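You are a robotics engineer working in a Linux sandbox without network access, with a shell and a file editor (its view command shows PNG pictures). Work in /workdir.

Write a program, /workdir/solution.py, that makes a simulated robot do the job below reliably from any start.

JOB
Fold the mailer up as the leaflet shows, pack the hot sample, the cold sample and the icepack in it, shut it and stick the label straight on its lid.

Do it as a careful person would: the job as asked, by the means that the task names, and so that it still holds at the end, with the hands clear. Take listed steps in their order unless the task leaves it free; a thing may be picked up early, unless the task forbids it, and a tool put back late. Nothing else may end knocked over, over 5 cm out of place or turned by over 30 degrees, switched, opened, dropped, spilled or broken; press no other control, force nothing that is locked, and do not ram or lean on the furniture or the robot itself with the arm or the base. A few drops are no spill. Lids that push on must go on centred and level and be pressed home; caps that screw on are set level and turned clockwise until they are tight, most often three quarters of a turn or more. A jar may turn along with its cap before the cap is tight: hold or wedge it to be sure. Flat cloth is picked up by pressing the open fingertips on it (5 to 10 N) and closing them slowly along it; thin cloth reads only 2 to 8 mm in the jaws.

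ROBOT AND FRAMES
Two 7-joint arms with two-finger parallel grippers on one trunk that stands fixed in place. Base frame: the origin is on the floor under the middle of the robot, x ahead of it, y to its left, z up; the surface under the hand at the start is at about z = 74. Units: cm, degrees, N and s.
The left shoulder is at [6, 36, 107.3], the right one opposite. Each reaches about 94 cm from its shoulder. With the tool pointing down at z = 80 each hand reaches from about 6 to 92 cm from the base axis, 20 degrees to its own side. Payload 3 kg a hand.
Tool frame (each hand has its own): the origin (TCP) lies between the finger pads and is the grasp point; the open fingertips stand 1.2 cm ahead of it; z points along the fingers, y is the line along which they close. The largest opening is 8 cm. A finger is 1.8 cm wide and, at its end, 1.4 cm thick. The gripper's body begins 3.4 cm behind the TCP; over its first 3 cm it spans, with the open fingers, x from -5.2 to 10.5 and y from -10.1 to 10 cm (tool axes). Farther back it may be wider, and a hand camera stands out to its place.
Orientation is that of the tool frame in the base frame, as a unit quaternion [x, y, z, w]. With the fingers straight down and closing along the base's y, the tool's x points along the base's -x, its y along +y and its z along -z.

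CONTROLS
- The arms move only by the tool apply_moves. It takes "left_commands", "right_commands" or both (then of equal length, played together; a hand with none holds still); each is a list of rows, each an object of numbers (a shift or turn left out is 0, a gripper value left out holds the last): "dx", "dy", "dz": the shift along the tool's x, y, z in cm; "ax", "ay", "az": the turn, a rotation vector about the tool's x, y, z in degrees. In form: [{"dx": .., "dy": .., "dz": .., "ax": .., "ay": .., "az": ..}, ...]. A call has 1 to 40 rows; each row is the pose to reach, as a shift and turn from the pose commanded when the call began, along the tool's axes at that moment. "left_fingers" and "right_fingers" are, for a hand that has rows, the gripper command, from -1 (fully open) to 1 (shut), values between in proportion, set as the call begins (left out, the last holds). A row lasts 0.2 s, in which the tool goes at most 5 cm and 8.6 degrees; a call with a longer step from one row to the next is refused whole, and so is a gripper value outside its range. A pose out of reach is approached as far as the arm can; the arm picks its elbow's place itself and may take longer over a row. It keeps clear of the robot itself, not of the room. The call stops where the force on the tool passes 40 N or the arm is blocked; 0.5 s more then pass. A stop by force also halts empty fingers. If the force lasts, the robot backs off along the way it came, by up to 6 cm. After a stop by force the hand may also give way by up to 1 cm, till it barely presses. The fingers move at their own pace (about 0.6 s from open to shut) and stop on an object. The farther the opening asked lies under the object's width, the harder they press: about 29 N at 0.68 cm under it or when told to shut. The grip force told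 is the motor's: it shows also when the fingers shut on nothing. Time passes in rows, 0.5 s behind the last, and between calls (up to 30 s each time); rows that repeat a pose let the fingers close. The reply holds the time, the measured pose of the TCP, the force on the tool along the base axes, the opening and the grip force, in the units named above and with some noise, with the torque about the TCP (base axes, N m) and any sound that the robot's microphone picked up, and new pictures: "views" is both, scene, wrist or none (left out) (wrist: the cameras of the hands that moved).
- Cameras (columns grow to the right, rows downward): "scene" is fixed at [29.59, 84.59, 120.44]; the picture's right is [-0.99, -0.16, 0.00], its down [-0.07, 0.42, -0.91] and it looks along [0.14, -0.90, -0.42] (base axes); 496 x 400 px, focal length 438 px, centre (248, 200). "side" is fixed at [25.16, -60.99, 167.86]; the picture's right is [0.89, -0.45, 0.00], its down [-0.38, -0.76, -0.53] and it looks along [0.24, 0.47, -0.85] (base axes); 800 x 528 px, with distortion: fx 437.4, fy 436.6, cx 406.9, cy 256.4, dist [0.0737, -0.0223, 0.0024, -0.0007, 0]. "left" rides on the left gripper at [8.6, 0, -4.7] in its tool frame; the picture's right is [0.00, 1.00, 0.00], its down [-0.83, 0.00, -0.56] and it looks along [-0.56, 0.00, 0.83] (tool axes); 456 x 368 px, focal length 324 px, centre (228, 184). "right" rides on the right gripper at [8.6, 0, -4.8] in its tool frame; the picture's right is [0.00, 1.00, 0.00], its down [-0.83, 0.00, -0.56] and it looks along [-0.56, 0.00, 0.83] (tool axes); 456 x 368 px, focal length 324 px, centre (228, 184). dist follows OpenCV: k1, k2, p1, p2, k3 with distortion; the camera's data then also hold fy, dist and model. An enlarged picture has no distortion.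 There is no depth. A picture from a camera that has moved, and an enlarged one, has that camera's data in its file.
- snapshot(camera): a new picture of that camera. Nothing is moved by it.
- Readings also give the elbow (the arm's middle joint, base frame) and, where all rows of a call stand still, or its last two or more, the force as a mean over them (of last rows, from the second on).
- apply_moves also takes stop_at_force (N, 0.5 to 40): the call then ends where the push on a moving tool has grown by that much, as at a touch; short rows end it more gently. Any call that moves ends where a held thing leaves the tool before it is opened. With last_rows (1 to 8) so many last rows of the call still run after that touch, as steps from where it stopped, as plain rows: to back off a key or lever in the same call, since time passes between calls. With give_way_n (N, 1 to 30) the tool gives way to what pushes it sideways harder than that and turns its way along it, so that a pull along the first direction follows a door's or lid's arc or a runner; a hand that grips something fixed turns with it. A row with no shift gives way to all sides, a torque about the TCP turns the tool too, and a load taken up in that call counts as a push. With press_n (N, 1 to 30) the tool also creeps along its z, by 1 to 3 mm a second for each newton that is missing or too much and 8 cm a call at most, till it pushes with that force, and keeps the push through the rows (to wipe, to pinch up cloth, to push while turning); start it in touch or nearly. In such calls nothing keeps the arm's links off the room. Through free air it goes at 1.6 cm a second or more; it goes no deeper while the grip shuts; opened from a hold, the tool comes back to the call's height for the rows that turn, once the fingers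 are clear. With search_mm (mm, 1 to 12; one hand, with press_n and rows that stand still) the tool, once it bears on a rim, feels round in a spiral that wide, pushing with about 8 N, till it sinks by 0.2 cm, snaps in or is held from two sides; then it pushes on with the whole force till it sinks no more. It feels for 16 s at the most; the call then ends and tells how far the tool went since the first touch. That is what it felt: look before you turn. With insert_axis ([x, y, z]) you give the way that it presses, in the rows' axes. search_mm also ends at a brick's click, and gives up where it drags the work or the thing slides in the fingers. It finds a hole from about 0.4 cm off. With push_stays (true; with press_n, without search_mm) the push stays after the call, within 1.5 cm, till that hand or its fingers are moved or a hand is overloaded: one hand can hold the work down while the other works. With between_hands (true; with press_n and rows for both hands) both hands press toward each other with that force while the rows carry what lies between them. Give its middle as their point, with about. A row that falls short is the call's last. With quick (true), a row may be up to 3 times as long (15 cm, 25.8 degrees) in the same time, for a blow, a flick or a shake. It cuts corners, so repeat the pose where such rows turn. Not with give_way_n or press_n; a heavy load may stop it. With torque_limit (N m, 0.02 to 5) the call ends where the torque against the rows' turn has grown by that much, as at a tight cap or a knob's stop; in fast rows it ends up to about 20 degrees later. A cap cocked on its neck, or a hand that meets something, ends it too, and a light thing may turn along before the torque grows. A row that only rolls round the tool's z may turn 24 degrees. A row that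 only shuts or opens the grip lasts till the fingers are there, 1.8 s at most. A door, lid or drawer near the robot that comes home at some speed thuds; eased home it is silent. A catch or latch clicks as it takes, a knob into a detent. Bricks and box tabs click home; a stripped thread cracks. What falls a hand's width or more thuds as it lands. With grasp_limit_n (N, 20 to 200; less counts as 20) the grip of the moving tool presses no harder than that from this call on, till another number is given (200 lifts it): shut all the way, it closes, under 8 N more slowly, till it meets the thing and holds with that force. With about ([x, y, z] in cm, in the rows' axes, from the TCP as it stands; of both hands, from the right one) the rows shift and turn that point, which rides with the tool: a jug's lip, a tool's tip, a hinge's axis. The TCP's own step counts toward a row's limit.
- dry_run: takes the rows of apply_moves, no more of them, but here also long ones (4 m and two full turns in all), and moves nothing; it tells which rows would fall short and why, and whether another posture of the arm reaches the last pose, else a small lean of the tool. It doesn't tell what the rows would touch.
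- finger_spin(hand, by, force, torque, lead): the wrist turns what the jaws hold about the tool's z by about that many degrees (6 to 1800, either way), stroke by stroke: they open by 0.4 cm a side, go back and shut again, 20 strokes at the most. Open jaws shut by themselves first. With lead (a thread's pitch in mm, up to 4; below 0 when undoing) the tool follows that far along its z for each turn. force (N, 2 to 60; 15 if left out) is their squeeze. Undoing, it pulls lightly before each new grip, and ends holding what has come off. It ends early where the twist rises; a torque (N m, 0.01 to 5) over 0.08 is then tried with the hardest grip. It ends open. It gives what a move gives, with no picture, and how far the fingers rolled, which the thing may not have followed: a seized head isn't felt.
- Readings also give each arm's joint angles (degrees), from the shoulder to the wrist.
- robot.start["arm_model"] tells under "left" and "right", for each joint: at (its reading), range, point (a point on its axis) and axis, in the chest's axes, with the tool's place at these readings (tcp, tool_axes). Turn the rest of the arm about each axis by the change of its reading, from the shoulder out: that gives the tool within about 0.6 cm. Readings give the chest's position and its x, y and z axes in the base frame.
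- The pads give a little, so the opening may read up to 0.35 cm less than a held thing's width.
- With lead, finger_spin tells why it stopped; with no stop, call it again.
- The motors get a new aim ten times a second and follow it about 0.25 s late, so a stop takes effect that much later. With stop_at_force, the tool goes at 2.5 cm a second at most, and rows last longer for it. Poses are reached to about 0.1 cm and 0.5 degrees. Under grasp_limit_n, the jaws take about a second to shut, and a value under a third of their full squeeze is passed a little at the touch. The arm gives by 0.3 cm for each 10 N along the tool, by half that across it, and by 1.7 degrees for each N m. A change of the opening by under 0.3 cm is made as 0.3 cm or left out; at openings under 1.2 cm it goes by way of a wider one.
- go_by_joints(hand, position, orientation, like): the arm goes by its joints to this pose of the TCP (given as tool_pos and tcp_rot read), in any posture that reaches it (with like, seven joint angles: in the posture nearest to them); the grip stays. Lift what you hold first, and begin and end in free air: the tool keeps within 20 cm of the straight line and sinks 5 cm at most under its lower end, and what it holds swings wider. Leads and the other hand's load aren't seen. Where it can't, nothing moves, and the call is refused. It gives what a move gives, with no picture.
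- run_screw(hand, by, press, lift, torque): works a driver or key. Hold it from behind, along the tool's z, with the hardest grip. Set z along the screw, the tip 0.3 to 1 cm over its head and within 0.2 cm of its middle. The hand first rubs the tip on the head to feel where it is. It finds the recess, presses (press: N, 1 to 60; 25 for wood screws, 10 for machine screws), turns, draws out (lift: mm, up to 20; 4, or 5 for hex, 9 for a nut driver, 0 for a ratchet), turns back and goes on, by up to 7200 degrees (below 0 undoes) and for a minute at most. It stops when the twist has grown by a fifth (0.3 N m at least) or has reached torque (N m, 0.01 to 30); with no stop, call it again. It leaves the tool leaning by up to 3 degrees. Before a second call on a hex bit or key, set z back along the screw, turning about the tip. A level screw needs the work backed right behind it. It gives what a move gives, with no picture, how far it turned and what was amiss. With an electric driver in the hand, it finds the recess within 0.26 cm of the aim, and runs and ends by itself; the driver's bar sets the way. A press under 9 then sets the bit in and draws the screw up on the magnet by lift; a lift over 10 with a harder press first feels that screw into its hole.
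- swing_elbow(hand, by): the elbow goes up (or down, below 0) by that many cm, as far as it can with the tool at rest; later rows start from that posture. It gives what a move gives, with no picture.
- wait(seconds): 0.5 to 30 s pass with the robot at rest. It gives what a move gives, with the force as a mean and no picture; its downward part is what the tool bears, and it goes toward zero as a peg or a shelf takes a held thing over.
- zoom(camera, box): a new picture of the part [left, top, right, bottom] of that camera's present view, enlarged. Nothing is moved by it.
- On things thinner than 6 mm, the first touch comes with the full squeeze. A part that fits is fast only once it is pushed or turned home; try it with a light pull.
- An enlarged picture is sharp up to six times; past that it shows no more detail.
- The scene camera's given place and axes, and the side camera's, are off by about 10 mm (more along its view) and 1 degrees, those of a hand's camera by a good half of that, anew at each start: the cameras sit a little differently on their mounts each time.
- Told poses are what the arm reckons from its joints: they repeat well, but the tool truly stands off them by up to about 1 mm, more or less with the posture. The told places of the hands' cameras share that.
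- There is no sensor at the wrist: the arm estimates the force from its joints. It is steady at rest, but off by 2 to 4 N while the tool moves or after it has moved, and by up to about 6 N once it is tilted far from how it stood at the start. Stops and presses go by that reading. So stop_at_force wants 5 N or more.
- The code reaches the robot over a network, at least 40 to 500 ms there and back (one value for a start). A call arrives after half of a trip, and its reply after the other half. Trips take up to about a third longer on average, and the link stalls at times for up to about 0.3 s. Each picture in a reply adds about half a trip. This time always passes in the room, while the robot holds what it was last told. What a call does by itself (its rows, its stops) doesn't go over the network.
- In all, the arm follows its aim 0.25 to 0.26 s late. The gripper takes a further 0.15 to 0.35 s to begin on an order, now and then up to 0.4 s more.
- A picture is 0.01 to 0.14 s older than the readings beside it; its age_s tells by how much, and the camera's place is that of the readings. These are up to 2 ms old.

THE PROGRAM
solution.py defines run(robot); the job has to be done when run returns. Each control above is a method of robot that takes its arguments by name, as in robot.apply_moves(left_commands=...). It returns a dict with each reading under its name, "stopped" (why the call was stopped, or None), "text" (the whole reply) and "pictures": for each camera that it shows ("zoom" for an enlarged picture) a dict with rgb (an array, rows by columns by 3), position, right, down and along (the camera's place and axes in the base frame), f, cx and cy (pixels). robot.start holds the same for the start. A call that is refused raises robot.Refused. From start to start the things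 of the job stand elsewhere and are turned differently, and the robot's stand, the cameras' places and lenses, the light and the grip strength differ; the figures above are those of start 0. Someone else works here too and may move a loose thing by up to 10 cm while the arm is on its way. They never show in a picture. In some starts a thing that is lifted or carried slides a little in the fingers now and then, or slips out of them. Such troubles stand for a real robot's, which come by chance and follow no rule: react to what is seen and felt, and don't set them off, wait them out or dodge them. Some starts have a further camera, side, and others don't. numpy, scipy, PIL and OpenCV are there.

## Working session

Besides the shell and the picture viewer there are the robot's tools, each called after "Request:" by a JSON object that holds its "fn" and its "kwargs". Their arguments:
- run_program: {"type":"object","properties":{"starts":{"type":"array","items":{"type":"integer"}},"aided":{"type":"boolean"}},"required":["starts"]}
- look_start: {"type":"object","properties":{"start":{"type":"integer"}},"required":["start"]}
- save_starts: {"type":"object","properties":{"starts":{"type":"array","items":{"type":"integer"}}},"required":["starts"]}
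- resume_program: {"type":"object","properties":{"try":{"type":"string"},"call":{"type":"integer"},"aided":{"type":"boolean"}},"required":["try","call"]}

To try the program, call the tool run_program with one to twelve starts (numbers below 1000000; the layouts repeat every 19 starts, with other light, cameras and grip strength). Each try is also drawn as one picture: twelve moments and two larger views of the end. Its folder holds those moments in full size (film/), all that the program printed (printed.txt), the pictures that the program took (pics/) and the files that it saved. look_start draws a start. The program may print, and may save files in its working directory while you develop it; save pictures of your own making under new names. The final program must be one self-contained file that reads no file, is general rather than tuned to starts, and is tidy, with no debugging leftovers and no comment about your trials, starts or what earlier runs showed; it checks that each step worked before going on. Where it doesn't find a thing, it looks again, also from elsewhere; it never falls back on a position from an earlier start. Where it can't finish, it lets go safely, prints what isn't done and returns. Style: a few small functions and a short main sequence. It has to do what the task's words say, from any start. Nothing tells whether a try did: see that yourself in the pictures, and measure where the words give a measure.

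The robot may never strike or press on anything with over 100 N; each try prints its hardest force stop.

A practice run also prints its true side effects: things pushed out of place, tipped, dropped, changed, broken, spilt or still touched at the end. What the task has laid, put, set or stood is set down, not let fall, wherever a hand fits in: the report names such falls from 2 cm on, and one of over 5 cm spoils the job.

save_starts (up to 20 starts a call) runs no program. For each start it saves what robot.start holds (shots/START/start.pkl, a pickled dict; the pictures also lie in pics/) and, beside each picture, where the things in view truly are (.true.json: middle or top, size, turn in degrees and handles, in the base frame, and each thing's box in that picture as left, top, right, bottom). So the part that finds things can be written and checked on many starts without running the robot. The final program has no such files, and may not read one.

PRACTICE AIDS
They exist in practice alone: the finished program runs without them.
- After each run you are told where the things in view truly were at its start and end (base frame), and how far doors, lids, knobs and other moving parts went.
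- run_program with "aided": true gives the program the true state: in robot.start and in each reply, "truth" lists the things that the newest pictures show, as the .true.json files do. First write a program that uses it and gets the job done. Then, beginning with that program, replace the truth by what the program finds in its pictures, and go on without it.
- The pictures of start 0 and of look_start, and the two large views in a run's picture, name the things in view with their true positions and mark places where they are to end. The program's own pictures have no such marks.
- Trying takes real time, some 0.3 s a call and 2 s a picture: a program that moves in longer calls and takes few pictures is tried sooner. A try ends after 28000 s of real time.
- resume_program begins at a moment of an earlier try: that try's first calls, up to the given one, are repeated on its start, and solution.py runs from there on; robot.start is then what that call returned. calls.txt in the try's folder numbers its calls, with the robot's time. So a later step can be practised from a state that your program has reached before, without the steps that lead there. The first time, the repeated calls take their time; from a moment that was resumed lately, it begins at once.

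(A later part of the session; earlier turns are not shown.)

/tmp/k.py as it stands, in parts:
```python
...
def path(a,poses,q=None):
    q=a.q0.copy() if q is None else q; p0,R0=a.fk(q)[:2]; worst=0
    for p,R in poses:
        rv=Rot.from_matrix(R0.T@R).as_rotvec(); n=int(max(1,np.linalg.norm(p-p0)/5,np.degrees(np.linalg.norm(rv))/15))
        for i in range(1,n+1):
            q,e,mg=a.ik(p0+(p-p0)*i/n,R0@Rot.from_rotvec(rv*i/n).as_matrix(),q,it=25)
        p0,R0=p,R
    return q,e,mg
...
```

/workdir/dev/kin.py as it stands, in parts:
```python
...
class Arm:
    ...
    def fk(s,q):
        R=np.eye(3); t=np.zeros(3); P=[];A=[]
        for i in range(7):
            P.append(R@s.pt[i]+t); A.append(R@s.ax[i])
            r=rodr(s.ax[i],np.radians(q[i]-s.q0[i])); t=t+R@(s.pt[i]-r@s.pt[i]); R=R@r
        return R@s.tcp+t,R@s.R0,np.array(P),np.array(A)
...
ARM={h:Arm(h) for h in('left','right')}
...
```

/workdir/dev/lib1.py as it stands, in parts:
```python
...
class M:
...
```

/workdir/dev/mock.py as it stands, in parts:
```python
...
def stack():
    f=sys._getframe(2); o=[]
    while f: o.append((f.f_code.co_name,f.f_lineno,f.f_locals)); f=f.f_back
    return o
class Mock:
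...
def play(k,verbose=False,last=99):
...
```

```bash
cd /workdir; cat dev/steps.py; cat dev/lib1.py | head -80
```

```text
def P(b,m,s,t,off=(0,0,1.2)): rep(b,m,HAND[s],off,t); ok(b)
def back_ear(b,m,s,B=64):
    sb,cb=sc(B)
    def pose(th,r=4.1,gap=0.0,up=0):
        sn,cs=sc(th); fw=np.array([-sb,0,cb]); ax=np.array([cb,0,sb]); f=np.interp(th,[25,80],[1,0])
        q=np.array([5.9,s*9.98,0.14])+r*(sn*fw+cs*np.array([0,s,0]))+2.8*ax
        R=rot(m.v,15*f)@tool(m,s,max(90-th,0))@rot([0,1,0],-27*f)
        return at(m.p(q[0]+gap,q[1],2.6+0.5*f+up),R,(0,1.4*s,1.2))
    p,R=pose(0,gap=1.3); away=-R[:,2]
    reset(b,s,(m.p(7,s*24,18),tool(m,s,90)),[24,-4,-8,149,0,35,-73])
    mv(b,s,[(p+away*5+m.v*s*3+3*Z,R),(p+away*4,R)],grip(3)); ok(b)
    mv(b,s,[(p,R)]+[pose(t) for t in np.arange(7.5,136,7.5)],step=1.5,views='wrist'); P(b,m,s,'back ear')
    mv(b,s,[pose(t) for t in (120,105,90,80)]+[pose(80,up=6)]); ok(b)
def front_ear(b,m,s):
    R=tool(m,s)
    def pose(th,gap=0,up=0):
        sn,cs=sc(th); rho=0.875*abs(cs)+1.7*abs(sn)+0.14+gap
        return at(m.p(-5.9+3.7*sn-rho*cs,s*(9.98+3.7*cs+rho*sn),2.6+up),R)
    mv(b,s,[pose(0,1.2,6),pose(0,1.2)]+[pose(t) for t in np.arange(10,151,10)],1,views='wrist'); P(b,m,s,'front ear')
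    mv(b,s,[pose(t) for t in (120,100,80,60)]+[pose(60,up=7)],views='wrist'); P(b,m,s,'off')
PIV=10.3
def e2(a): a=np.radians(a); return np.array([np.cos(a),np.sin(a)])
def rolled(m,s,pose,deg):
    """pose carried along when the box is tipped by deg about its far bottom edge"""
    Q=rot(m.u,s*deg); c=m.p(0,-s*PIV,0)
    return (c+Q@(pose[0]-c),Q@pose[1])
def raise_side(b,m,s,U=0.0,RO=12):
    hp,hR=b.cmd[HAND[-s]]; free=(b.meas(HAND[-s])[0]+0.15*Z,hR)
    def tilted(pose,deg):
        Q=rot(m.v,-deg); c=m.p(-5.9,0,0.14); return (c+Q@(pose[0]-c),Q@pose[1])
    def C(a,z,ro=0,lean=40):
        return rolled(m,s,at(m.p(U,s*(10.3+a),z),tool(m,s,0,lean+ro),(0,-1.4*s,1.2)),ro)
    def under(t,ro,gap=0):
        g=np.interp(t,[0,12,40,90],[0,12,22,30])
        T=6.32*e2(t)+7.0*e2(t+g)+[0,0.14]
        q=T-np.interp(t,[25,60],[2.0,2.7])*e2(max(68-ro,t+g))+[0.14+gap,0]
        return C(*q,ro)
    both=lambda A,H,**k:b.go(**{HAND[s]:A,HAND[-s]:H},**k)
    p,R=under(0,RO,2.5)
    mv(b,s,[(p+10*Z,R)],1); ok(b)
    out=tilted(free,10)
    mv(b,-s,[free,rolled(m,s,out,RO)],turn=4); ok(b)
    mv(b,s,[(p,R)],views='wrist'); P(b,m,s,'beside')
    mv(b,s,[under(0,RO,0.6)]+[under(t,RO) for t in (0,3,6,9,12,16,20,25)],step=0.7,views='wrist'); P(b,m,s,'25')
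    ts=np.linspace(25,50,6)[1:]; ros=np.linspace(RO,0,6)[1:]
    both([under(t,r) for t,r in zip(ts,ros)]+[under(50,0)]*2,[rolled(m,s,out,r) for r in ros]+[(out[0]-0.2*Z,out[1]),(out[0]-0.35*Z,out[1])],views='wrist'); P(b,m,s,'50')
    both([under(t,0) for t in (55,60,65,70)],[(q-0.35*Z,Q) for q,Q in (tilted(free,d) for d in (8,5,2,0))],views='wrist'); P(b,m,s,'70')
    mv(b,s,[under(t,0) for t in (75,80,85,90)],views='wrist'); P(b,m,s,'90')
    mv(b,s,[C(-3.0,9.7)],step=0.5,views='wrist'); P(b,m,s,'over')
    show(b,'up',('side','scene'))
def roll_in(b,m,s,U=0.0):
    def O(a,z,w,lean): return at(m.p(U,s*(10.3+a),z),tool(m,s,0,lean),(0,s*w/2,1.2))
    w=4.6
    mv(b,s,[b.cmd[HAND[s]]]*3,grip(w),views='wrist'); P(b,m,s,'opened')
    for a,z,l in ((1.3,6.3,40),(1.3,5.2,40),(0.2,4.5,40),(0.2,5.0,20),(0.2,4.8,0),(0.2,3.8,0),(0.2,2.8,0)):
        mv(b,s,[O(a,z,w,l)],step=0.4,turn=4,views='wrist'); P(b,m,s,f'O {a} {z} {l}')
    show(b,'down',('side','scene'))
    for w in (3.7,2.9,2.1,1.3):
        mv(b,s,[O(0.2,2.6,w,0)]*3,grip(w),views='wrist'); P(b,m,s,f'w {w}')
    mv(b,s,[O(0.14,2.6,0.97,0)]*5,1,views='wrist'); P(b,m,s,'shut')
    mv(b,s,[O(0.14,2.6,0.97,0)]*4,grip(4),views='wrist'); P(b,m,s,'open')
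    mv(b,s,[O(0.14,12,0.97,0)],views='wrist'); show(b,'rolled',('side','scene',HAND[s]))
NOM=[25,-15,0,150,0,40,25]
OUT=[94,-46,-75,152,-54,58,63]
def mirror(q): return [-q[0],q[1],-q[2],q[3],-q[4],q[5],-q[6]]
def reset(b,s,pose,like=None):
    h=HAND[s]
    b.last=b.r.go_by_joints(hand=h,position=list(map(float,pose[0])),orientation=list(map(float,Rot.from_matrix(pose[1]).as_quat())),like=like or NOM); b.cmd[h]=pose; b.note(); print('reset',np.round(b.last[h+'_joint angles']).astype(int).tolist(),b.last[h+'_elbow']); ok(b)
def park(b,m,s):
    p,R=b.cmd[HAND[s]]; q=m.loc(p)
    mv(b,s,[(m.p(q[0],q[1],max(q[2],11)),R),(m.p(3,s*25,18),R)]); ok(b)
def take_over(b,m,s,V=8.6,z=3.35):
    R=tool(m,s,90,0); p=m.p(-5.9,s*V,z)
    mv(b,s,[(p-8*R[:,2],R)],grip(2.5)); ok(b)
    mv(b,s,[(p+1.5*Z,R)],step=2); mv(b,s,[(p,R)],step=0.3); ok(b)
    mv(b,s,[(p,R)]*4,1,views='wrist'); P(b,m,s,'pinch')
    p,R=b.cmd[HAND[-s]]
    mv(b,-s,[(p,R)]*3,grip(2.5)); mv(b,-s,[(p-6*R[:,2],R)]); park(b,m,-s)
def carry(b,m,s,xy):
    p,R=b.cmd[HAND[s]]; p=b.meas(HAND[s])[0]; d=np.array([xy[0]-m.o[0],xy[1]-m.o[1],0])
    mv(b,s,[(p+0.6*Z,R),(p+d+0.6*Z,R),(p+d,R)],step=1.5); mv(b,s,[(p+d-0.35*Z,R)],step=0.2); ok(b)
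    return now(b)
def tilted(m,pose,deg):
    Q=rot(m.v,-deg); c=m.p(-5.9,0,0.14); return (c+Q@(pose[0]-c),Q@pose[1])
def tipped(m,phi,slide=0):
    k=M(m.o,m.ang); Q=rot(m.v,phi); c=m.p(5.9,0,0.14)
    k.o=c+Q@(m.o-c)+slide*m.u; k.R=Q@m.R; k.u,k.v,k.w=k.R.T
    return k
HOLD={1:(6.6,5.0,30),-1:(6.6,5.0,30)}
def holding(k,s,tf=90,press=0):
    V,D,L=HOLD[s]
    p,R=tilted(k,(k.p(-5.9,s*V,D),tool(k,s,90,L)),90-tf); return (p-press*Z,R)
def leaning(k,s,out,back): return rot(k.u,-s*out)@tool(k,s,0,0,back)
def post(k,s,to,tw,ti,r,U,back,w,gap=0,out=0):
    """inner finger against the outside of the inner wall, r from its hinge"""
    t=to+tw+ti; n=e2(t-90); R=leaning(k,s,out,back)
    q=np.array([0,0.14])+6.32*e2(to)+0.69*e2(to+tw)+r*e2(t)+(0.14+gap)*n
    side=np.clip(4*R.T@(s*n[0]*k.v+n[1]*k.w),-1,1)
    return at(k.p(U,s*(10.3+q[0]),q[1]),R,(-0.875*side[0],-s*(w/2+0.7)-0.7*side[1],1.2))

def take(b,k,s,tf=90,AP=4.2):
    p,R=holding(k,s,tf)
    mv(b,s,[(p-AP*R[:,2],R)],grip(2.5)); ok(b)
    mv(b,s,[(p-1.5*R[:,2],R)],step=2); mv(b,s,[(p,R)],step=0.3); ok(b)
    mv(b,s,[(p,R)]*4,1,views='wrist'); P(b,k,s,'pinch')
    p,R=b.cmd[HAND[-s]]
    mv(b,-s,[(p,R)]*3,grip(2.5)); mv(b,-s,[(p-AP*R[:,2],R)])
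def roll(b,m,s,W=7.6,PH=87):
    k=tipped(m,PH); H0=holding(k,-s,84,0.25); H=holding(k,-s,85,0.45); k.o=k.o+0.15*k.w
    mv(b,-s,[H0],step=0.15,turn=2); ok(b)
    p,R=post(k,s,0,0,0,3,-3.8,92,W,2.0)
    mv(b,s,[(p+12*Z+3*m.v*s,R),(p+8*Z,R),(p,R)],grip(W)); ok(b)
    mv(b,s,[post(k,s,t,min(t,8),min(t,8),3,-3.8,92,W) for t in np.arange(0,56,5)],step=1,views='wrist'); P(b,k,s,f'o 55')
    b.go(**{HAND[s]:[post(k,s,t,8,8,3,-3.8,np.interp(t,[55,90],[92,70]),W) for t in np.arange(60,91,5)],HAND[-s]:[H]},step=1,views='wrist'); P(b,k,s,'o 90')
    mv(b,s,[post(k,s,90,8+44*f,8,3+1.5*f,-3.8+2.8*f,70-40*f,W,0,52*f) for f in np.linspace(0,1,9)[1:]],step=1.2,views='wrist'); P(b,k,s,'150')
    O=lambda a,z,w,back=0,out=0:at(k.p(-0.5,s*(10.3+a+0.875*abs(sc(back)[0]*sc(out)[0])),z+0.875*abs(sc(back)[0])*sc(out)[1]*(w>2)),leaning(k,s,out,back),(0,s*w/2,1.2))
    def go(path,f,tag,n=3):
        for i in range(2):
            b.go(**{HAND[s]:path,HAND[-s]:[H],HAND[s]+'_fingers':f},minrows=n,views='wrist' if tag else None)
            if not b.last['stopped']: break
        if tag: P(b,k,s,tag)
    go([O(-0.1,2.9,W,30,52),O(-0.1,2.9,W,26,40)],grip(W),'planted',2)
    for w,z,bk,out in ((6.6,2.9,22,33),(5.7,2.8,17,24),(4.7,2.7,11,14),(3.7,2.5,5,6),(2.8,2.35,0,4),(2.0,2.3,0,4)):
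        go([O(-0.1 if w>4 else 0.1,z,w,bk,out)],grip(w),f'w {w}',2)
    k=tipped(m,PH); H=holding(k,-s,86,0.6)
    go([O(0.14,2.5,1.3,0,4)],1,'shut',5)
    for i in range(3):
        go([O(0.14,2.6,1.0,6,4),O(0.14,2.6,1.0,-2,4),O(0.14,2.6,1.0,0,4)],1,'twist',2)
        if b.last[HAND[s]+'_opening']<1.0: break
    for out in (-5,-10,-14):
        go([O(0.14+0.012*out,2.6,1.0,0,out)],1,f'lean {out}',3)
    go([O(0.14,2.5,0.97,0,-8)],grip(3),'')
    go([O(0.14,8.2,0.97,22)],grip(3),'out')
def between(m,g,f): return M(m.o*(1-f)+g.o*f,m.ang*(1-f)+g.ang*f)
def tip(b,m,s,g,PH=87):
    g2=M(g.p(2,0,0),g.ang)
    mv(b,s,[holding(tipped(between(m,g2,np.interp(ph,[10,70],[0,1])),ph),s,91,0.12) for ph in np.linspace(5,PH,17)],step=2,views='wrist'); P(b,tipped(g2,PH),s,'tipped')
    mv(b,s,[holding(tipped(g2,PH),s,92,0.2),holding(tipped(g,PH),s,92,0.2)],step=0.5,views='wrist'); P(b,tipped(g,PH),s,'dragged')

def shove(b,m,g):
    peg=lambda k,s,z:at(k.p(13.1,s*14.0,z),tool(k,s))
    both=lambda ks,z,**kw:(b.go(left=[peg(k,1,z) for k in ks],right=[peg(k,-1,z) for k in ks],**kw),ok(b))
    both([m],12,left_fingers=1,right_fingers=1); both([m],0.8); both([m],0.1,step=0.2)
    g0=M(g.p(-0.43,0,0),g.ang); g1=M(g.p(2,0,0),g.ang)
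    both([between(m,g1,f) for f in np.linspace(0,1,9)[1:]]+[g0],0.1,step=1,turn=3,views='wrist'); P(b,g,1,'shoved')
    both([g],0.1); both([g],12)
def crease_back(b,m,V=7,D=3.65):
    T=lambda l:tool(m,1,90,0,l); sy=np.sign(T(0)[:,1]@-m.u)
    pad=lambda u,z,l:at(m.p(u,V,z),T(l),(0,4*sy,-0.4))
    RH=tool(m,-1,90,23); hold=lambda z:at(m.p(26.5,-7,z),RH,(0.875,0,1.2))
    b.go(right=[hold(5),hold(0.9)],left=[(m.p(-8,V,12),T(0)),pad(-13.3,3,17)],right_fingers=1,left_fingers=-1); ok(b)
    mv(b,-1,[hold(-0.2)]*2,step=0.2); ok(b)
    mv(b,1,[pad(-12.7,0,17)],step=1); ok(b)
    mv(b,1,[pad(-12.1,0,17),pad(-11.9,0.6,22),pad(-11.7,1.6,31),pad(-11.4,3.4,44)],step=0.3,turn=3); ok(b)
    mv(b,1,[b.cmd['left']]*5,1,views='wrist'); P(b,m,1,'closed',(0,0,0))
    def sw(be):
        tf=np.interp(be,[0,30,60,100,140],[36,30,20,8,0]); tilt=np.interp(be,[0,15,100,130],[0,3,3,0]); du=np.interp(be,[120,150],[0,-2.5])
        s0,c0=sc(tilt); s1,c1=sc(be+tilt); s2,c2=sc(be+tilt+tf)
        return (m.p(12.2-6.3*c0-11.8*c1-D*c2+du,V,0.14+6.3*s0+11.8*s1+D*s2),T(90-be-tilt-tf))
    mv(b,1,[sw(t) for t in np.arange(15,111,5)]); ok(b)
    mv(b,-1,[hold(2),at(m.p(26.5,-27,12),RH)]); ok(b)
    mv(b,1,[sw(t) for t in (115,120,125,128,131,134,136,138,140,141,142,143,144,144)],views='wrist'); P(b,m,1,'swung',(0,0,0))
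    def down(a):
        s1,c1=sc(a); tf=np.interp(a,[0,30,80],[90,50,14]); s2,c2=sc(a+tf)
        return (m.p(5.9-11.8*c1-D*c2,V,0.24+11.8*s1+D*s2),T(90-a-tf))
    mv(b,1,[sw(t) for t in np.arange(139,79,-5)]+[down(t) for t in np.arange(80,-1,-5)],views='wrist'); P(b,m,1,'down',(0,0,0))

def stand_up(b,g,s,m,PH=87):
    mv(b,s,[holding(tipped(between(m,g,np.interp(ph,[10,70],[0,1])),ph),s,89,0.0) for ph in np.linspace(PH,0,18)],step=2,views='wrist'); P(b,m,s,'stood')
def let_go(b,s):
    p,R=b.cmd[HAND[s]]
    mv(b,s,[(p,R)]*2+[(p-5*R[:,2],R)],grip(3)); ok(b)
def pack(b,m,item,v):
    yaw=(-item['yaw']+20)%180-20; R=rot(Z,-yaw)@frame(-Z,x=[-1,0,0]); c=np.array(item['centre'])
    via=at(m.p(-3,max(27,m.loc(c)[1]-6),9.5),tool(m,1,min(yaw,20)))
    mv(b,1,[via,at(c+7*Z,R),at(c+2*Z,R)],grip(6.2)); ok(b)
    mv(b,1,[at(c-0.05*Z,R)],step=1); mv(b,1,[b.cmd['left']]*3,1); ok(b); w=b.last['left_opening']
    Q=tool(m,1,0,-2*v,6); z=2.0+0.11*abs(v)
    mv(b,1,[at(c+5*Z,R),via,at(m.p(-1.5,15,9.5),Q),at(m.p(0,v,9.5),Q),at(m.p(0,v,4),Q)]); ok(b)
    mv(b,1,[at(m.p(0,v,z),Q)],step=0.7,views='wrist'); P(b,m,1,'in')
    mv(b,1,[b.cmd['left']]*3+[at(m.p(0,v,8.5),Q),at(m.p(-1.5,15,8.5),Q)],grip(w+0.7),views='wrist'); P(b,m,1,'out')
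def lidded(m,al):
    """frame of the box carried along with the lid, which stands upright at al=90"""
    k=M(m.o,m.ang); Q=rot(m.v,al-90); c=m.p(5.9,0,6.44)
    k.o=c+Q@(m.o-c); k.R=Q@m.R; k.u,k.v,k.w=k.R.T
    return k
def crease_tuck(b,m,s,TH=120,AL=135):
    def pose(al,th,d):
        k=lidded(m,al); Q=rot(m.v,-th); return (k.p(5.9,s*3,17.94)+d*Q@k.w,Q@tool(k,s,90,18))
    mv(b,s,[pose(90,0,10),pose(90,0,4.3)],grip(4)); ok(b)
    mv(b,s,[pose(90,0,4.3)]*3,1,views='wrist'); P(b,m,s,'pinch')
    mv(b,s,[pose(90+(AL-90)*min(1,1.5*f),TH*f,4.3) for f in np.linspace(0,1,16)[1:]]+[pose(AL,TH,4.3)],views='wrist'); P(b,m,s,'turned')
    mv(b,s,[pose(AL-10*f,TH-50*f,4.3) for f in np.linspace(0,1,7)[1:]],views='wrist'); P(b,m,s,'back')
    mv(b,s,[pose(AL-10,TH-50,4.3)]*2+[pose(AL-15,TH-55,10)],grip(5),views='wrist'); P(b,m,s,'off')
class Wing:
    def __init__(f,k,s):
        f.n=-k.u; f.h=k.p(5.9,s*9.2,13.9); f.a=s*k.v; f.R=tool(k,s,-90,65)
        f.hp,f.Rp=f.h-0.9*k.w,tool(k,s,-90,55)
    def turned(f,th,d):
        Q=rot(np.cross(f.a,f.n),th); return (f.hp+d*Q@f.a,Q@f.Rp)
    def vee(f,th,w,gap=0):
        sn,cs=sc(th); L=np.interp(th,[80,100],[5.4,4.7]); back=np.interp(th,[80,100],[0.7,0])
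        return at(f.h+(L*cs+0.14*sn+gap)*f.a+(L*sn-0.14*cs-back-w/2)*f.n,f.R,(0.875,0,1.2))
    def squeezed(f,w,depth=3.3): return at(f.h-depth*f.a+(w/2-0.14)*f.n,f.R,(0.875,0,1.2))
def crease_wings(b,m,al,TH=62):
    k=lidded(m,al); flaps={s:Wing(k,s) for s in HAND}
    def go(path,fingers,tag='',**kw):
        b.go(**{HAND[s]:path(f) for s,f in flaps.items()},**{HAND[s]+'_fingers':fingers for s in flaps},views='wrist' if tag else None,**kw)
        if tag:
            for s in flaps: P(b,k,s,tag)
        ok(b)
    for s,f in flaps.items(): reset(b,s,f.turned(0,13),[41,15,-25,139,86,53,36])
    go(lambda f:[f.turned(0,4)],grip(4),step=3)
    go(lambda f:[f.turned(0,4)]*3,1,'pinch')
    go(lambda f:[f.turned(t,4) for t in np.linspace(0,TH,10)[1:]],1,'turned')
    go(lambda f:[f.turned(TH,4)]*2+[f.turned(t,8) for t in np.linspace(TH,10,8)]+[f.vee(TH/2,4.9,1.5)],grip(4.9),'rest')
    go(lambda f:[f.vee(t,4.9) for t in np.linspace(TH/2,90,7)],grip(4.9),'90',step=1)
    go(lambda f:[f.vee(t,4.9) for t in (100,110,120)],grip(4.9),'120',step=1)
    go(lambda f:[f.squeezed(3.2,3.0)]*3,grip(3.2),'3.2')
    go(lambda f:[f.squeezed(2.0)]*3,grip(2.0),'2.0')
    go(lambda f:[f.squeezed(1.4)]*3,grip(1.2),'1.2')
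    go(lambda f:[f.squeezed(4.9,3.0)]*2+[f.vee(105,4.9)],grip(4.9),'105')
def lower_lid(b,m,al,to=58):
    def go(path,fingers,tag='',**kw):
        b.go(**{HAND[s]:path(s) for s in HAND},**{HAND[s]+'_fingers':fingers for s in HAND},views='wrist' if tag else None,**kw)
        if tag: P(b,m,1,tag)
        ok(b)
    W=lambda s,a:Wing(lidded(m,a),s)
    go(lambda s:[W(s,al).squeezed(0.8)]*3,1,'shut')
    go(lambda s:[W(s,a).squeezed(0.8) for a in np.linspace(al,to,8)[1:]],1,'rolled')
def free_lid(b,m,to=58,rest=83):
    W=lambda s,a:Wing(lidded(m,a),s)
    both(b,m,lambda s:[W(s,a).squeezed(0.8) for a in np.linspace(to,rest,4)[1:]],1,'back')
    both(b,m,lambda s:[W(s,rest).squeezed(3.6,3.1)]*2+[W(s,rest).squeezed(3.6,d) for d in (2,1,0,-1.5,-3)],grip(3.6),'released')
def both(b,m,path,fingers,tag='',**kw):
    for i in range(2):
        b.go(**{HAND[s]:path(s) for s in HAND},**{HAND[s]+'_fingers':fingers for s in HAND},views='wrist' if tag else None,**kw)
        if not b.last['stopped'] or 'force' in b.last['stopped']: break
    if b.last['stopped'] and 'held thing' in b.last['stopped']: b.last['stopped']=None
    if tag: P(b,m,1,tag)
    ok(b)
def shut(b,m,rest=83,r1=3.0,r2=4.5,V=6.6,skip=False):
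    def hand(s,q,lean,w,out=0):
        R=tool(m,s,-90,65,lean); return at(m.p(q[0],s*(V+out),q[1]),R,(-0.875,np.sign(R[:,1]@m.u)*w/2,1.2))
    def on_lid(al,r): return [5.9,6.44]+r*e2(180-al)+0.14*e2(90-al)
    def on_tuck(al,th): return [5.9,6.44]+11.5*e2(180-al)+r1*e2(180-al+th)+0.14*e2(90-al+th)
    def span(th): return np.linalg.norm(on_lid(0,11.5-r2)-on_tuck(0,th))
    def vee(s,al,th):
        d=on_lid(al,11.5-r2)-on_tuck(al,th)
        return hand(s,on_lid(al,11.5-r2),np.degrees(np.arctan2(d[1],d[0])),span(th))
    w=span(66); print('span',[span(t) for t in (66,80,95,108,120)])
    def front(s,al,th,up=0,out=0,lean=-25): return hand(s,on_tuck(al,th)+[0,up],lean,-w,out)
    if not skip:
        both(b,m,lambda s:[front(s,rest,60,2,6),front(s,rest,60,2)],grip(w),'over')
        both(b,m,lambda s:[front(s,a,t) for a,t in ((78,60),(70,63),(62,66))]+[vee(s,55,66)],grip(w),'lowered',step=1)
        for al,th in ((54,80),(53,95),(52,108),(51,120)):
            both(b,m,lambda s:[vee(s,al,th)]*2,grip(span(th)),f'{th}')
        both(b,m,lambda s:[vee(s,a,120) for a in (45,40,35)],grip(span(120)),'35')
        both(b,m,lambda s:[vee(s,a,120) for a in (30,26,22)],grip(span(120)),'22')
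    both(b,m,lambda s:[hand(s,on_lid(19,7),16,5.5)]*3,grip(5.5),'open')
    both(b,m,lambda s:[hand(s,on_lid(17,7),10,7)]*3,grip(7),'open')
    both(b,m,lambda s:[hand(s,on_lid(a,7),5,7) for a in (12,8,4,2,0,-2,-2)],grip(7),'pressed')
    both(b,m,lambda s:[hand(s,on_lid(20,7),5,7),hand(s,on_lid(40,7),0,7,10)],grip(7),'off')
def zoom_at(b,cam,P,half=9):
    pic=b.r.start['pictures'].get(cam) if b.r.start.get('pictures') else None
    if cam not in CAMS: CAMS[cam]=b.r.snapshot(camera=cam)['pictures'][cam]
    pic=CAMS[cam]; d=(np.asarray(P)-pic['position'])@np.column_stack([pic[k] for k in('right','down','along')])
    q=pic['f']*d[:2]/d[2]+[pic['cx'],pic['cy']]; h=pic['f']*half/d[2]
    return b.r.zoom(camera=cam,box=[int(q[0]-h),int(q[1]-0.8*h),int(q[0]+h),int(q[1]+0.8*h)])
CAMS={}
def peel(b,L,lean=42,over=2.5,bite=1.5):
    """L: the label's frame, u away from the robot"""
    R=tool(L,-1,90,0,lean); sy=np.sign(R[:,1]@-L.u); be=90-lean
    def pad(phi,w,s=0):
        sn,cs=sc(phi); return at(L.p(-5+over+s-(over+s)*cs,0,(over+s)*sn),R,(0,sy*w/2,1.2-bite))
    def look(t):
        r=zoom_at(b,'scene',L.o+2*Z,11); zoom_at(b,'side',L.o+2*Z,11)
        print(t,b.last['right_opening'],b.last['right_wrist_force'],np.round(b.last['right_joint angles']).tolist(),[(x['centre'],x['yaw'],x['tilt'],x['size']) for x in r['truth']+b.last.get('truth',[]) if x['name']=='label'][:1])
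    p,_=pad(-12,4.4)
    mv(b,-1,[(p-5*R[:,2]+4*Z,R),(p-4*R[:,2],R),(p,R)],grip(4.4),views='wrist'); look('under'); ok(b)
    mv(b,-1,[pad(a,4.4) for a in (0,10,20)],step=0.3,views='wrist'); look('20'); ok(b)
    mv(b,-1,[pad(30,2.8)]*3,grip(2.8)); mv(b,-1,[pad(40,1.3)]*3,grip(1.3),views='wrist'); look('40'); ok(b)
    mv(b,-1,[pad(be,0)]*4,1,views='wrist'); look('shut'); ok(b)
    mv(b,-1,[pad(be,0,4)],step=0.5,views='wrist'); look('4'); ok(b)
    mv(b,-1,[pad(be,0,8)],step=0.5,views='wrist'); look('8'); ok(b)
    mv(b,-1,[pad(be,0,14)],step=1,views='wrist'); look('14'); ok(b)
def stick(b,m,lean=45,V=-2,bite=1.5,droop=7):
    R=tool(m,-1,90,0,lean); sy=np.sign(R[:,1]@-m.u); be=90-lean; TOP=6.5
    def look(t):
        r=zoom_at(b,'scene',m.p(0,0,8),11); zoom_at(b,'side',m.p(0,0,8),11)
        print(t,b.last['right_opening'],b.last['right_wrist_force'],b.last['left_wrist_force'],np.round(b.last['right_joint angles']).tolist(),[(m.loc(x['centre']),x['yaw'],x['tilt'],x['size']) for x in r['truth']+b.last.get('truth',[]) if x['name']=='label'][:1])
    def pad(s,a,up=0,w=0,du=0):
        sn,cs=sc(a); return at(m.p(-4.85+s-s*cs+du,V,TOP+s*sn+up),R,(0,sy*w/2,1.2-bite))
    if not b.S.get('laid'):
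        mv(b,-1,[pad(10,be+droop,5),pad(10,be+droop,1)],views='wrist'); look('above'); ok(b)
        mv(b,-1,[pad(10,be+droop,0),pad(10,be),pad(10,35),pad(7.6,34),pad(4.5,37)],step=0.4,views='wrist'); look('4'); ok(b)
    def low(u,h,w,ln):
        Q=tool(m,-1,90,0,ln); return at(m.p(u,V,TOP+h),Q,(0,sy*w/2,1.2-bite))
    def up(u,h,w,ln):
        Q=tool(m,-1,90,0,ln); return at(m.p(u,V,TOP+h),Q,(0,-sy*w/2,1.2))
    mv(b,-1,[low(-3.9,2.7,2,40),low(-4,2.6,4.2,30),low(-4.1,2.3,4.2,15),low(-4.2,2.0,4.2,-3)],grip(4.2),views='wrist'); look('upright')
    mv(b,-1,[up(0,0.2,4.2,-5)]+[up(0,-0.35,4.2,-6)]*3,views='wrist'); look('pinned')
    mv(b,-1,[up(0,-0.35,5.5,-5)]*2,grip(5.5),views='wrist'); look('5.5')
    mv(b,-1,[up(0,-0.35,6.8,-4)]*2,grip(6.8),views='wrist'); look('6.8')
    mv(b,-1,[up(0,-0.35,8,-3)]*2,grip(8),views='wrist'); look('8')
    mv(b,-1,[up(0,5,8,-3)],views='wrist'); look('off')
def smooth(b,m,V=-2):
    R=tool(m,-1); dab=lambda u,z:at(m.p(u,V,6.5+z),R)
    mv(b,-1,[dab(4,4),dab(4,1)],1); ok(b)
    mv(b,-1,[dab(4,0.3)]+[dab(4,-0.4)]*3,views='wrist'); P(b,m,-1,'dab')
    mv(b,-1,[q for u in (2,0,-2,-4) for q in (dab(u+2,0.5),dab(u,0.5),dab(u,-0.4),dab(u,-0.4))]+[dab(-4,-0.4)],views='wrist'); P(b,m,-1,'dab')
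    W=lambda z:at(m.p(0,-9.95,6.7+z),tool(m,-1,90))
    mv(b,-1,[dab(-4,2),W(2),W(0.3)]+[W(-0.5)]*3,views='wrist'); P(b,m,-1,'wall')
    mv(b,-1,[W(-0.9)]*3,views='wrist'); P(b,m,-1,'wall')
    mv(b,-1,[W(8)],views='wrist'); P(b,m,-1,'up')
Z=np.array([0,0,1.])
def rot(axis,deg): return Rot.from_rotvec(unit(axis)*np.radians(deg)).as_matrix()
class M:
    def __init__(s,c,ang,z=74.0):
        s.o=np.array([c[0],c[1],z]); s.R=rot(Z,ang); s.u=s.R[:,0]; s.v=s.R[:,1]; s.w=s.R[:,2]; s.ang=ang
    def p(s,u,v,z): return s.o+s.R@np.array([u,v,z],float)
    def loc(s,P): return s.R.T@(np.asarray(P)-s.o)
def truthM(r):
    t=[t for t in r['truth'] if t['name']=='mailer'][0]
    return M(t['centre'],t['yaw']+90)
def at(P,R,off=(0,0,1.2)): return (np.asarray(P,float)-R@np.asarray(off,float),R)
SH={'mailer front wall':'F','mailer back wall':'B','mailer lid':'lid','mailer tuck flap':'tuck'}
def short(n):
    if n in SH: return SH[n]
    w=n.split()[1:]
    return w[0][0].upper()+{'front ear':'fe','back ear':'be','outer wall':'ow','wall top':'wt','inner wall':'iw','lid wing':'wing'}[' '.join(w[1:])]
def show(b,tag,cams=('side',),zoom=None):
    th={}
    for c in cams:
        r=b.r.snapshot(camera=c)
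        for t in r.get('truth',[]): th[t['name']]=t
    m=th.get('mailer')
    print(f"[{tag}] t={r.get('time_s')}",(m['centre'],m['yaw'],m['tilt']) if m else None,' '.join(f"{short(n)}={t['now']:.0f}" for n,t in sorted(th.items()) if 'now' in t and abs(t['now'])>0.6),'| flat:',','.join(short(n) for n,t in sorted(th.items()) if 'now' in t and abs(t['now'])<=0.6))
    return th
def forces(b,tag=''):
    r=b.last
    print('  ',tag,'L',np.array(r['left_tool_pos']),r['left_wrist_force'],'R',np.array(r['right_tool_pos']),r['right_wrist_force'],r['left_opening'],r['right_opening'], [k for k in r if 'sound' in k or 'heard' in k], [l for l in r['text'].split('\n') if 'click' in l or 'sound' in l or 'heard' in l])
def rep(b,m,h,off,tag):
    r=b.last; p,R=b.meas(h); o='left' if h=='right' else 'right'
    th={t['name']:t for t in r.get('truth',[])}
    print(tag,'tip',m.loc(p+R@off),'F',(m.R.T@np.array(r[h+'_wrist_force'])).round(1),'Fo',(m.R.T@np.array(r[o+'_wrist_force'])).round(1),r[h+'_opening'],(m.loc(th['mailer']['centre']).round(1),th['mailer']['yaw'],th['mailer']['tilt']) if 'mailer' in th else '',' '.join(f"{short(n)}={t['now']:.1f}" for n,t in sorted(th.items()) if 'now' in t and abs(t['now'])>1.2 and short(n) not in HIDE),[l for l in r['text'].split('\n') if 'click' in l or 'sound' in l or 'heard' in l] or '',np.round(r[h+'_joint angles']).astype(int).tolist() if JOINTS else '')
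JOINTS=False
def rows_for(b,h,poses):
    p0,R0=b.cmd[h]; L=[]
    for p,R in poses:
        d=R0.T@(np.asarray(p)-p0); w=np.degrees(Rot.from_matrix(R0.T@R).as_rotvec())
        L.append(dict(zip(('dx','dy','dz','ax','ay','az'),map(float,[*d,*w]))))
    return L
def ori(h,yaw,lean,leandir):
    """yaw: camera azimuth turned outward from 'toward the robot'; lean of the body toward azimuth leandir (deg, mirrored for the right)"""
    s=1 if h=='left' else -1
    R=rot(Z,-s*yaw)@frame(-Z,x=[-1,0,0])
    d=np.array([np.cos(np.radians(leandir)),s*np.sin(np.radians(leandir)),0])
    return rot(np.cross(Z,d),lean)@R
def now(b,cams=('side','scene')):
    for c in cams:
        r=b.r.snapshot(camera=c)
        if any(t['name']=='mailer' for t in r['truth']): return truthM(r)
class Fail(Exception): pass
def ok(b):
    if b.last['stopped'] or 'out of reach' in b.last['text']: print([l for l in b.last['text'].split('\n') if len(l)>70 and 'chest' not in l]); raise Fail()
import pickle,glob,copy
def run(robot):
    b=Bot(robot); b.S={}; log=[]
    if robot.start['time_s']>0:
        best=None
        for f in sorted(glob.glob('/workdir/runs/*/state.pkl')):
            for t,me,cmd,S in pickle.load(open(f,'rb')):
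                if t<=robot.start['time_s']+0.01 and robot.start['time_s']-t<5 and all(np.linalg.norm(me[h]-b.meas(h)[0])<0.12 for h in me): best=(f,cmd,S)
        if best: b.cmd=dict(best[1]); b.S=best[2]
        print('resumed',best and best[0])
    go=b.go
    def logged(**k):
        r=go(**k); note()
        odd=[l for l in r['text'].split('\n') if l and not l.startswith(('time_s','left_','right_','chest','stops so','stopped in','left joints','right joints')) and 'png' not in l]
        if odd: print('  TEXT',r['time_s'],odd)
        return r
    def note(): log.append((b.last['time_s'],{h:b.meas(h)[0] for h in b.cmd},dict(b.cmd),copy.deepcopy(b.S)))
    b.go=logged; b.note=note
    try: main(b)
    except Fail: print('ABORT')
    finally: pickle.dump(log,open('state.pkl','wb'))
def ang(b,name,cams=('side','scene','left','right')):
    for c in cams:
        for t in b.r.snapshot(camera=c)['truth']:
            if t['name']=='mailer '+name: return t['now']
def sc(a): a=np.radians(a); return np.sin(a),np.cos(a)
HAND={1:'left',-1:'right'}
def tool(m,s,yaw=0,out=0,back=0):
    """yaw: camera turned outward; out: body leans outward; back: body leans toward the robot"""
```

```bash
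cd /workdir; sed -n 80,100p dev/lib1.py; grep -l "roll(b" dev/e*.py; for f in $(grep -l "roll(b" dev/e*.py | tail -3); do echo "== $f"; cat $f | cut -c1-220; done; cat dev/kin.py
```

```text
    """yaw: camera turned outward; out: body leans outward; back: body leans toward the robot"""
    return rot(m.v,-back)@rot(m.u,-s*out)@rot(m.w,-s*yaw)@frame(-m.w,x=-m.u)
def mv(b,s,path,fingers=None,**kw):
    if fingers is not None: kw[HAND[s]+'_fingers']=fingers
    b.go(**{HAND[s]:path},**kw)
    return b.last
def grip(cm): return 1-cm/4
HIDE=set()
dev/e45.py
dev/e53.py
dev/e55.py
dev/e56.py
dev/e61.py
dev/e63.py
dev/e64.py
== dev/e61.py
HIDE={'Rbe','Rfe','Lbe','Lfe'}; JOINTS=False
def main(b):
    m=M((42.1,-0.1),0); g=M((37.5-5.9,0),0); b.S['g']=(g.o[:2],0); k=tipped(g,87)
    reset(b,1,(m.p(-3,25,22),tool(m,1)))
    tip(b,m,-1,g)
    roll(b,g,1)
    show(b,'rolled',('side','scene'))
== dev/e63.py
HIDE={'Lfe','Lbe'}; JOINTS=True
def main(b):
    g=M(*b.S['g']); k=tipped(g,87)
    p,R=holding(k,1,88); mv(b,1,[(p-6*R[:,2]+3*k.v,R)],grip(2.5)); ok(b)
    mv(b,-1,[holding(k,-1,89,0.25)]); ok(b)
    take(b,k,1,88)
    p,R=b.cmd['right']; mv(b,-1,[(p+8*Z-6*g.v,R)]); ok(b)
    reset(b,-1,(g.p(8,-25,24),tool(g,-1)))
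    roll(b,g,-1)
    show(b,'rolled',('side','scene'))
== dev/e64.py
HIDE={'Lfe','Lbe','Low','Lwt','Liw','Rbe','Rfe'}; JOINTS=False
def main(b):
    g=M(*b.S['g']); k=tipped(g,87)
    roll(b,g,-1)
    show(b,'rolled',('side','scene'))
import numpy as np,pickle
from scipy.spatial.transform import Rotation as Rot
S=pickle.load(open('/workdir/shots/0/start.pkl','rb'))
AM=S['arm_model']; CH=np.array([0,0,107.3])
def rodr(a,t):
    K=np.array([[0,-a[2],a[1]],[a[2],0,-a[0]],[-a[1],a[0],0]]); return np.eye(3)+np.sin(t)*K+(1-np.cos(t))*K@K
class Arm:
    def __init__(s,h):
        m=AM[h]; s.h=h; s.q0=np.array(m['at']); s.lim=np.array(m['range']); s.pt=np.array(m['point'])+CH
        s.ax=np.array(m['axis']); s.ax/=np.linalg.norm(s.ax,axis=1)[:,None]; s.tcp=np.array(m['tcp'])+CH; s.R0=np.array(m['tool_axes']).T
    def fk(s,q):
        R=np.eye(3); t=np.zeros(3); P=[];A=[]
        for i in range(7):
            P.append(R@s.pt[i]+t); A.append(R@s.ax[i])
            r=rodr(s.ax[i],np.radians(q[i]-s.q0[i])); t=t+R@(s.pt[i]-r@s.pt[i]); R=R@r
        return R@s.tcp+t,R@s.R0,np.array(P),np.array(A)
    def ik(s,p,R,q=None,it=60,pref=None):
        q=(s.q0 if q is None else np.array(q,float)).copy(); mid=s.lim.mean(1); half=(s.lim[:,1]-s.lim[:,0])/2
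        for k in range(it):
            pp,RR,P,A=s.fk(q)
            e=np.r_[(p-pp)/30,Rot.from_matrix(R@RR.T).as_rotvec()]
            J=np.vstack([np.cross(A,pp-P).T/30,A.T])
            Ji=J.T@np.linalg.inv(J@J.T+1e-4*np.eye(6))
            x=(q-mid)/half; g=-0.5*x**7
            if pref is not None: g=g+0.05*np.radians(pref-q)
            d=Ji@e+(np.eye(7)-Ji@J)@g*(1 if k<it-8 else 0)
            d*=min(1,0.3/(np.abs(d).max()+1e-9))
            q=np.clip(q+np.degrees(d),s.lim[:,0],s.lim[:,1])
        pp,RR,P,A=s.fk(q)
        return q,np.linalg.norm(p-pp)+np.degrees(Rot.from_matrix(R@RR.T).magnitude())*0.3,min((q-s.lim[:,0]).min(),(s.lim[:,1]-q).min())
ARM={h:Arm(h) for h in('left','right')}
if __name__=='__main__':
    np.set_printoptions(precision=1,suppress=True,linewidth=200)
    print(ARM['right'].fk([31.0, -0.3, 12.4, 137.3, 24.0, 70.9, 29.5])[:3])
    print(ARM['left'].fk([-78.1, -96.3, 78.9, 125.5, 82.8, 110.3, 118.7])[0])
    exec(open('/workdir/dev/lib0.py').read()); exec(open('/workdir/dev/lib1.py').read())
    np.set_printoptions(precision=0,suppress=True,linewidth=200)
    a=ARM['right']
    for x in (35,45,55):
      for nm,ax in (('toward robot',[0,-1,0]),('away',[0,1,0]),('to own side',[1,0,0]),('to other side',[-1,0,0])):
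        out=[]
        q=None
        for lean in (0,20,40,60,80):
            R=rot(ax,lean)@frame(-Z,x=[-1,0,0]); q,e,mg=a.ik(np.array([x,0,80.]),R,q); out.append(f'{lean}:{e:.1f}/{mg:.0f}')
        print(x,nm,out,q)
```

```bash
cd /workdir; for d in $(grep -l "lean -5" runs/*/printed.txt | tail -3); do echo == $d; grep -E "^(reset|o 55|o 90|150|planted|shut|lean -14|out|tipped|dragged|pinch|stood)" $d | sed -E 's/^([a-z0-9 -]+) tip.*(\[[-0-9, ]+\])$/\1 \2/' | cut -c1-150; done
```

```text
== runs/079_start16/printed.txt
shut tip [-0.52  9.84  2.62] F [1.2 1.4 0.4] Fo [-12.    3.9  -3.4] 1.36 (array([0. , 0.1, 0. ]), -90.0, 87) F=88.3 Liw=98.1 Low=89.3 Lwt=74.1  
lean -14 tip [-0.54 10.04  2.72] F [-0.3 10.1  2.2] Fo [-11.2  -1.1  -3.1] 1.2 (array([ 0. , -0.1,  0. ]), -91.0, 87) F=88.5 Liw=97.8 Low=90.4 Lwt=82.
out tip [-0.54  9.97  8.21] F [-0.8  0.6 -1.6] Fo [-9.1 -0.4 -1.7] 3.02 (array([ 0. , -0.1,  0. ]), -90.0, 88) F=88.5 Liw=96.7 Low=89.6 Lwt=82.6  
== runs/080_start16/printed.txt
pinch [19, 43, -1, 107, 51, 107, -70]
reset [17, -27, 2, 160, 1, 47, 18] [-0.59, -37.69, 139.22]
o 55 [-35, 7, 55, 154, -25, 18, 43]
o 90 [-28, 28, 54, 130, -20, 51, 40]
shut [-15, 70, 44, 91, 3, 108, 42]
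lean -14 [-4, 74, 43, 80, -6, 122, 38]
out [-13, 62, 45, 92, -7, 99, 38]
== runs/081_start16/printed.txt
o 55 tip [ -3.82 -20.55   7.81] F [-0.5 -0.1 -1.6] Fo [-1.6  0.4  0.9] 7.56 (array([ 0. , -0.1,  0.2]), -89.0, 86) B=86.3 F=86.5 Riw=4.7 Row=57.1 Rwt=
o 90 tip [ -3.5  -14.79  10.84] F [-0.7 -2.  -1. ] Fo [-9.2  0.5  0.9] 7.56 (array([ 0. , -0.1,  0.2]), -89.0, 87) B=87.8 F=87.1 Riw=6.1 Row=90.4 Rwt=
150 tip [-0.33 -8.63  6.59] F [-1.5  0.6  0.8] Fo [-7.7  0.6 -0.4] 7.58 (array([ 0. , -0.1,  0.1]), -89.0, 87) F=87.3 Riw=11.5 Row=90.4 Rwt=47.5  
planted tip [-0.48 -7.75  5.67] F [ 1.9 -1.9 -0.2] Fo [-8.3  4.7 -1.6] 7.62 (array([ 0.,  0., -0.]), -90.0, 87) B=87.8 F=87.4 Riw=10.8 Row=90.4  
shut tip [-0.5  -9.61  2.69] F [ 0.7  6.1 -0.2] Fo [-11.5   3.3   1.4] 1.92 (array([ 0. , -0.1, -0.1]), -91.0, 88) B=87.9 F=87.8 Riw=68.2 Row=89.1 Rwt
lean -14 tip [ -0.5  -10.14   2.76] F [ 0.7 -8.5  2.9] Fo [-11.7   6.3  -2.3] 1.26 (array([ 0. ,  0.1, -0.1]), -91.0, 88) B=88.0 F=88.3 Riw=97.8 Row=9
out tip [-0.46 -9.88  8.28] F [ 0.   1.9 -1.7] Fo [-8.5  4.3  0.8] 2.98 (array([ 0. ,  0.1, -0.1]), -91.0, 88) F=88.4 Riw=96.5 Row=89.6 Rwt=82.8  
```

```bash
cd /workdir; cat > /tmp/dbg.py <<'EOF'
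import sys; sys.path.insert(0,'/workdir/dev')
import mock as M, sol as S, numpy as np, cv2
from kin import ARM
o=M.Mock.reply
def rp(s,text=''):
    if s.step in (4,) and s.calls!=getattr(s,'lc',0):
        s.lc=s.calls; print(s.step,[x[:2] for x in M.stack() if x[0] not in('send','move','go','both','grip','apply_moves','go_by_joints','regroup','pinch')][0],*[(np.round(s.q[h]).astype(int).tolist(),s.cmd[h].origin.round(0).tolist(),s.cmd[h].w.round(1).tolist()) for h in ('left',)])
    return o(s,text)
M.Mock.reply=rp
M.play(16,True,5)
print(ARM['right'].fk([-35, 7, 55, 154, -25, 18, 43])[:2]); print(ARM['right'].fk([-15, 70, 44, 91, 3, 108, 42])[:2])
EOF
python3 /tmp/dbg.py; grep -E "^reset" runs/079_start16/printed.txt;  grep -E "left_joint" runs/079_start16/*.txt | head -30
```

```text
4 ('lay_on_back', 700) ([22, -25, -4, 163, -2, 43, 20], [39.0, 25.0, 96.0], [0.0, 0.0, -1.0])
4 ('lay_on_back', 702) ([22, -25, -4, 163, -2, 43, 20], [39.0, 25.0, 96.0], [0.0, 0.0, -1.0])
4 ('lay_on_back', 703) ([22, -25, -4, 163, -2, 43, 20], [39.0, 25.0, 96.0], [0.0, 0.0, -1.0])
4 ('swing_flap_over', 735) ([22, -25, -4, 163, -2, 43, 20], [39.0, 25.0, 96.0], [0.0, 0.0, -1.0])
4 ('swing_flap_over', 736) ([164, 18, 164, 174, 161, -9, -192], [34.0, 25.0, 85.0], [0.1, 0.0, -1.0])
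4 ('swing_flap_over', 737) ([164, 14, 164, 174, 161, -9, -193], [45.0, 21.0, 85.0], [0.1, 0.0, -1.0])
4 ('swing_flap_over', 739) ([164, -1, 164, 161, 163, -31, -196], [48.0, 15.0, 85.0], [-0.3, 0.0, -1.0])
4 ('swing_flap_over', 740) ([164, -33, 96, 167, 163, -33, -209], [44.0, 9.0, 81.0], [-0.5, -0.7, -0.5])
4 ('squeeze_flap_in', 746) ([164, -35, 115, 172, 163, -33, -209], [44.0, 8.0, 81.0], [-0.7, -0.6, -0.5])
4 ('squeeze_flap_in', 749) ([164, -36, 127, 174, 163, -33, -207], [43.0, 8.0, 81.0], [-0.8, -0.5, -0.4])
4 ('squeeze_flap_in', 749) ([164, -40, 135, 174, 163, -33, -204], [42.0, 8.0, 81.0], [-0.9, -0.4, -0.3])
4 ('squeeze_flap_in', 749) ([164, -45, 143, 174, 163, -33, -199], [42.0, 8.0, 81.0], [-0.9, -0.2, -0.2])
4 ('squeeze_flap_in', 749) ([162, -66, 164, 157, 164, -33, -185], [41.0, 9.0, 81.0], [-1.0, -0.1, -0.1])
4 ('squeeze_flap_in', 749) ([163, -71, 164, 157, 164, -33, -184], [41.0, 9.0, 81.0], [-1.0, -0.1, -0.1])
4 ('squeeze_flap_in', 749) ([163, -71, 164, 157, 164, -33, -184], [41.0, 9.0, 81.0], [-1.0, -0.1, -0.1])
4 ('lock_flap', 758) ([163, -71, 164, 156, 164, -33, -184], [41.0, 10.0, 81.0], [-1.0, -0.1, -0.1])
4 ('lock_flap', 762) ([163, -71, 164, 156, 164, -33, -184], [41.0, 10.0, 81.0], [-1.0, -0.1, -0.1])
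4 ('lock_flap', 766) ([163, -79, 164, 147, 164, -33, -185], [41.0, 10.0, 81.0], [-1.0, 0.1, -0.1])
4 ('lock_flap', 766) ([163, -84, 164, 141, 164, -33, -186], [41.0, 10.0, 81.0], [-1.0, 0.2, -0.1])
4 ('lock_flap', 766) ([163, -87, 164, 137, 164, -33, -186], [41.0, 9.0, 81.0], [-1.0, 0.2, -0.1])
4 ('lock_flap', 768) ([163, -82, 164, 143, 164, -33, -186], [41.0, 10.0, 81.0], [-1.0, 0.1, -0.1])
4 ('lock_flap', 769) ([163, -56, 164, 148, 164, -33, -191], [46.0, 10.0, 81.0], [-0.9, 0.0, -0.4])
16: edge 23/22.75 y=0.0 ybox=0.0 t=156 calls=65 flapgap 1.8 shovegap 4.6>5.4 | 1 wrists 18.6 raise_walls:600; 2 hands 0.3 fold_back_ear:652; 2 reachR -0.6 fold_front_ear:665; 2 wrists 15.0 fold_front_ear:664; 3 wrists 18.3 park:636; 4 jointL 0.0 swing_flap_over:736 q2; 4 reachL -72.0 swing_flap_over:740 [7, 52, 76, 114, 156]
(array([ 45. , -18.8,  85.8]), array([[-1. , -0. ,  0.1],
       [-0. ,  1. ,  0. ],
       [-0.1,  0. , -1. ]]))
(array([41.4, -9.8, 81.1]), array([[-0.1,  0.1, -1. ],
       [ 0. ,  1. ,  0.1],
       [ 1. ,  0. , -0.1]]))
```

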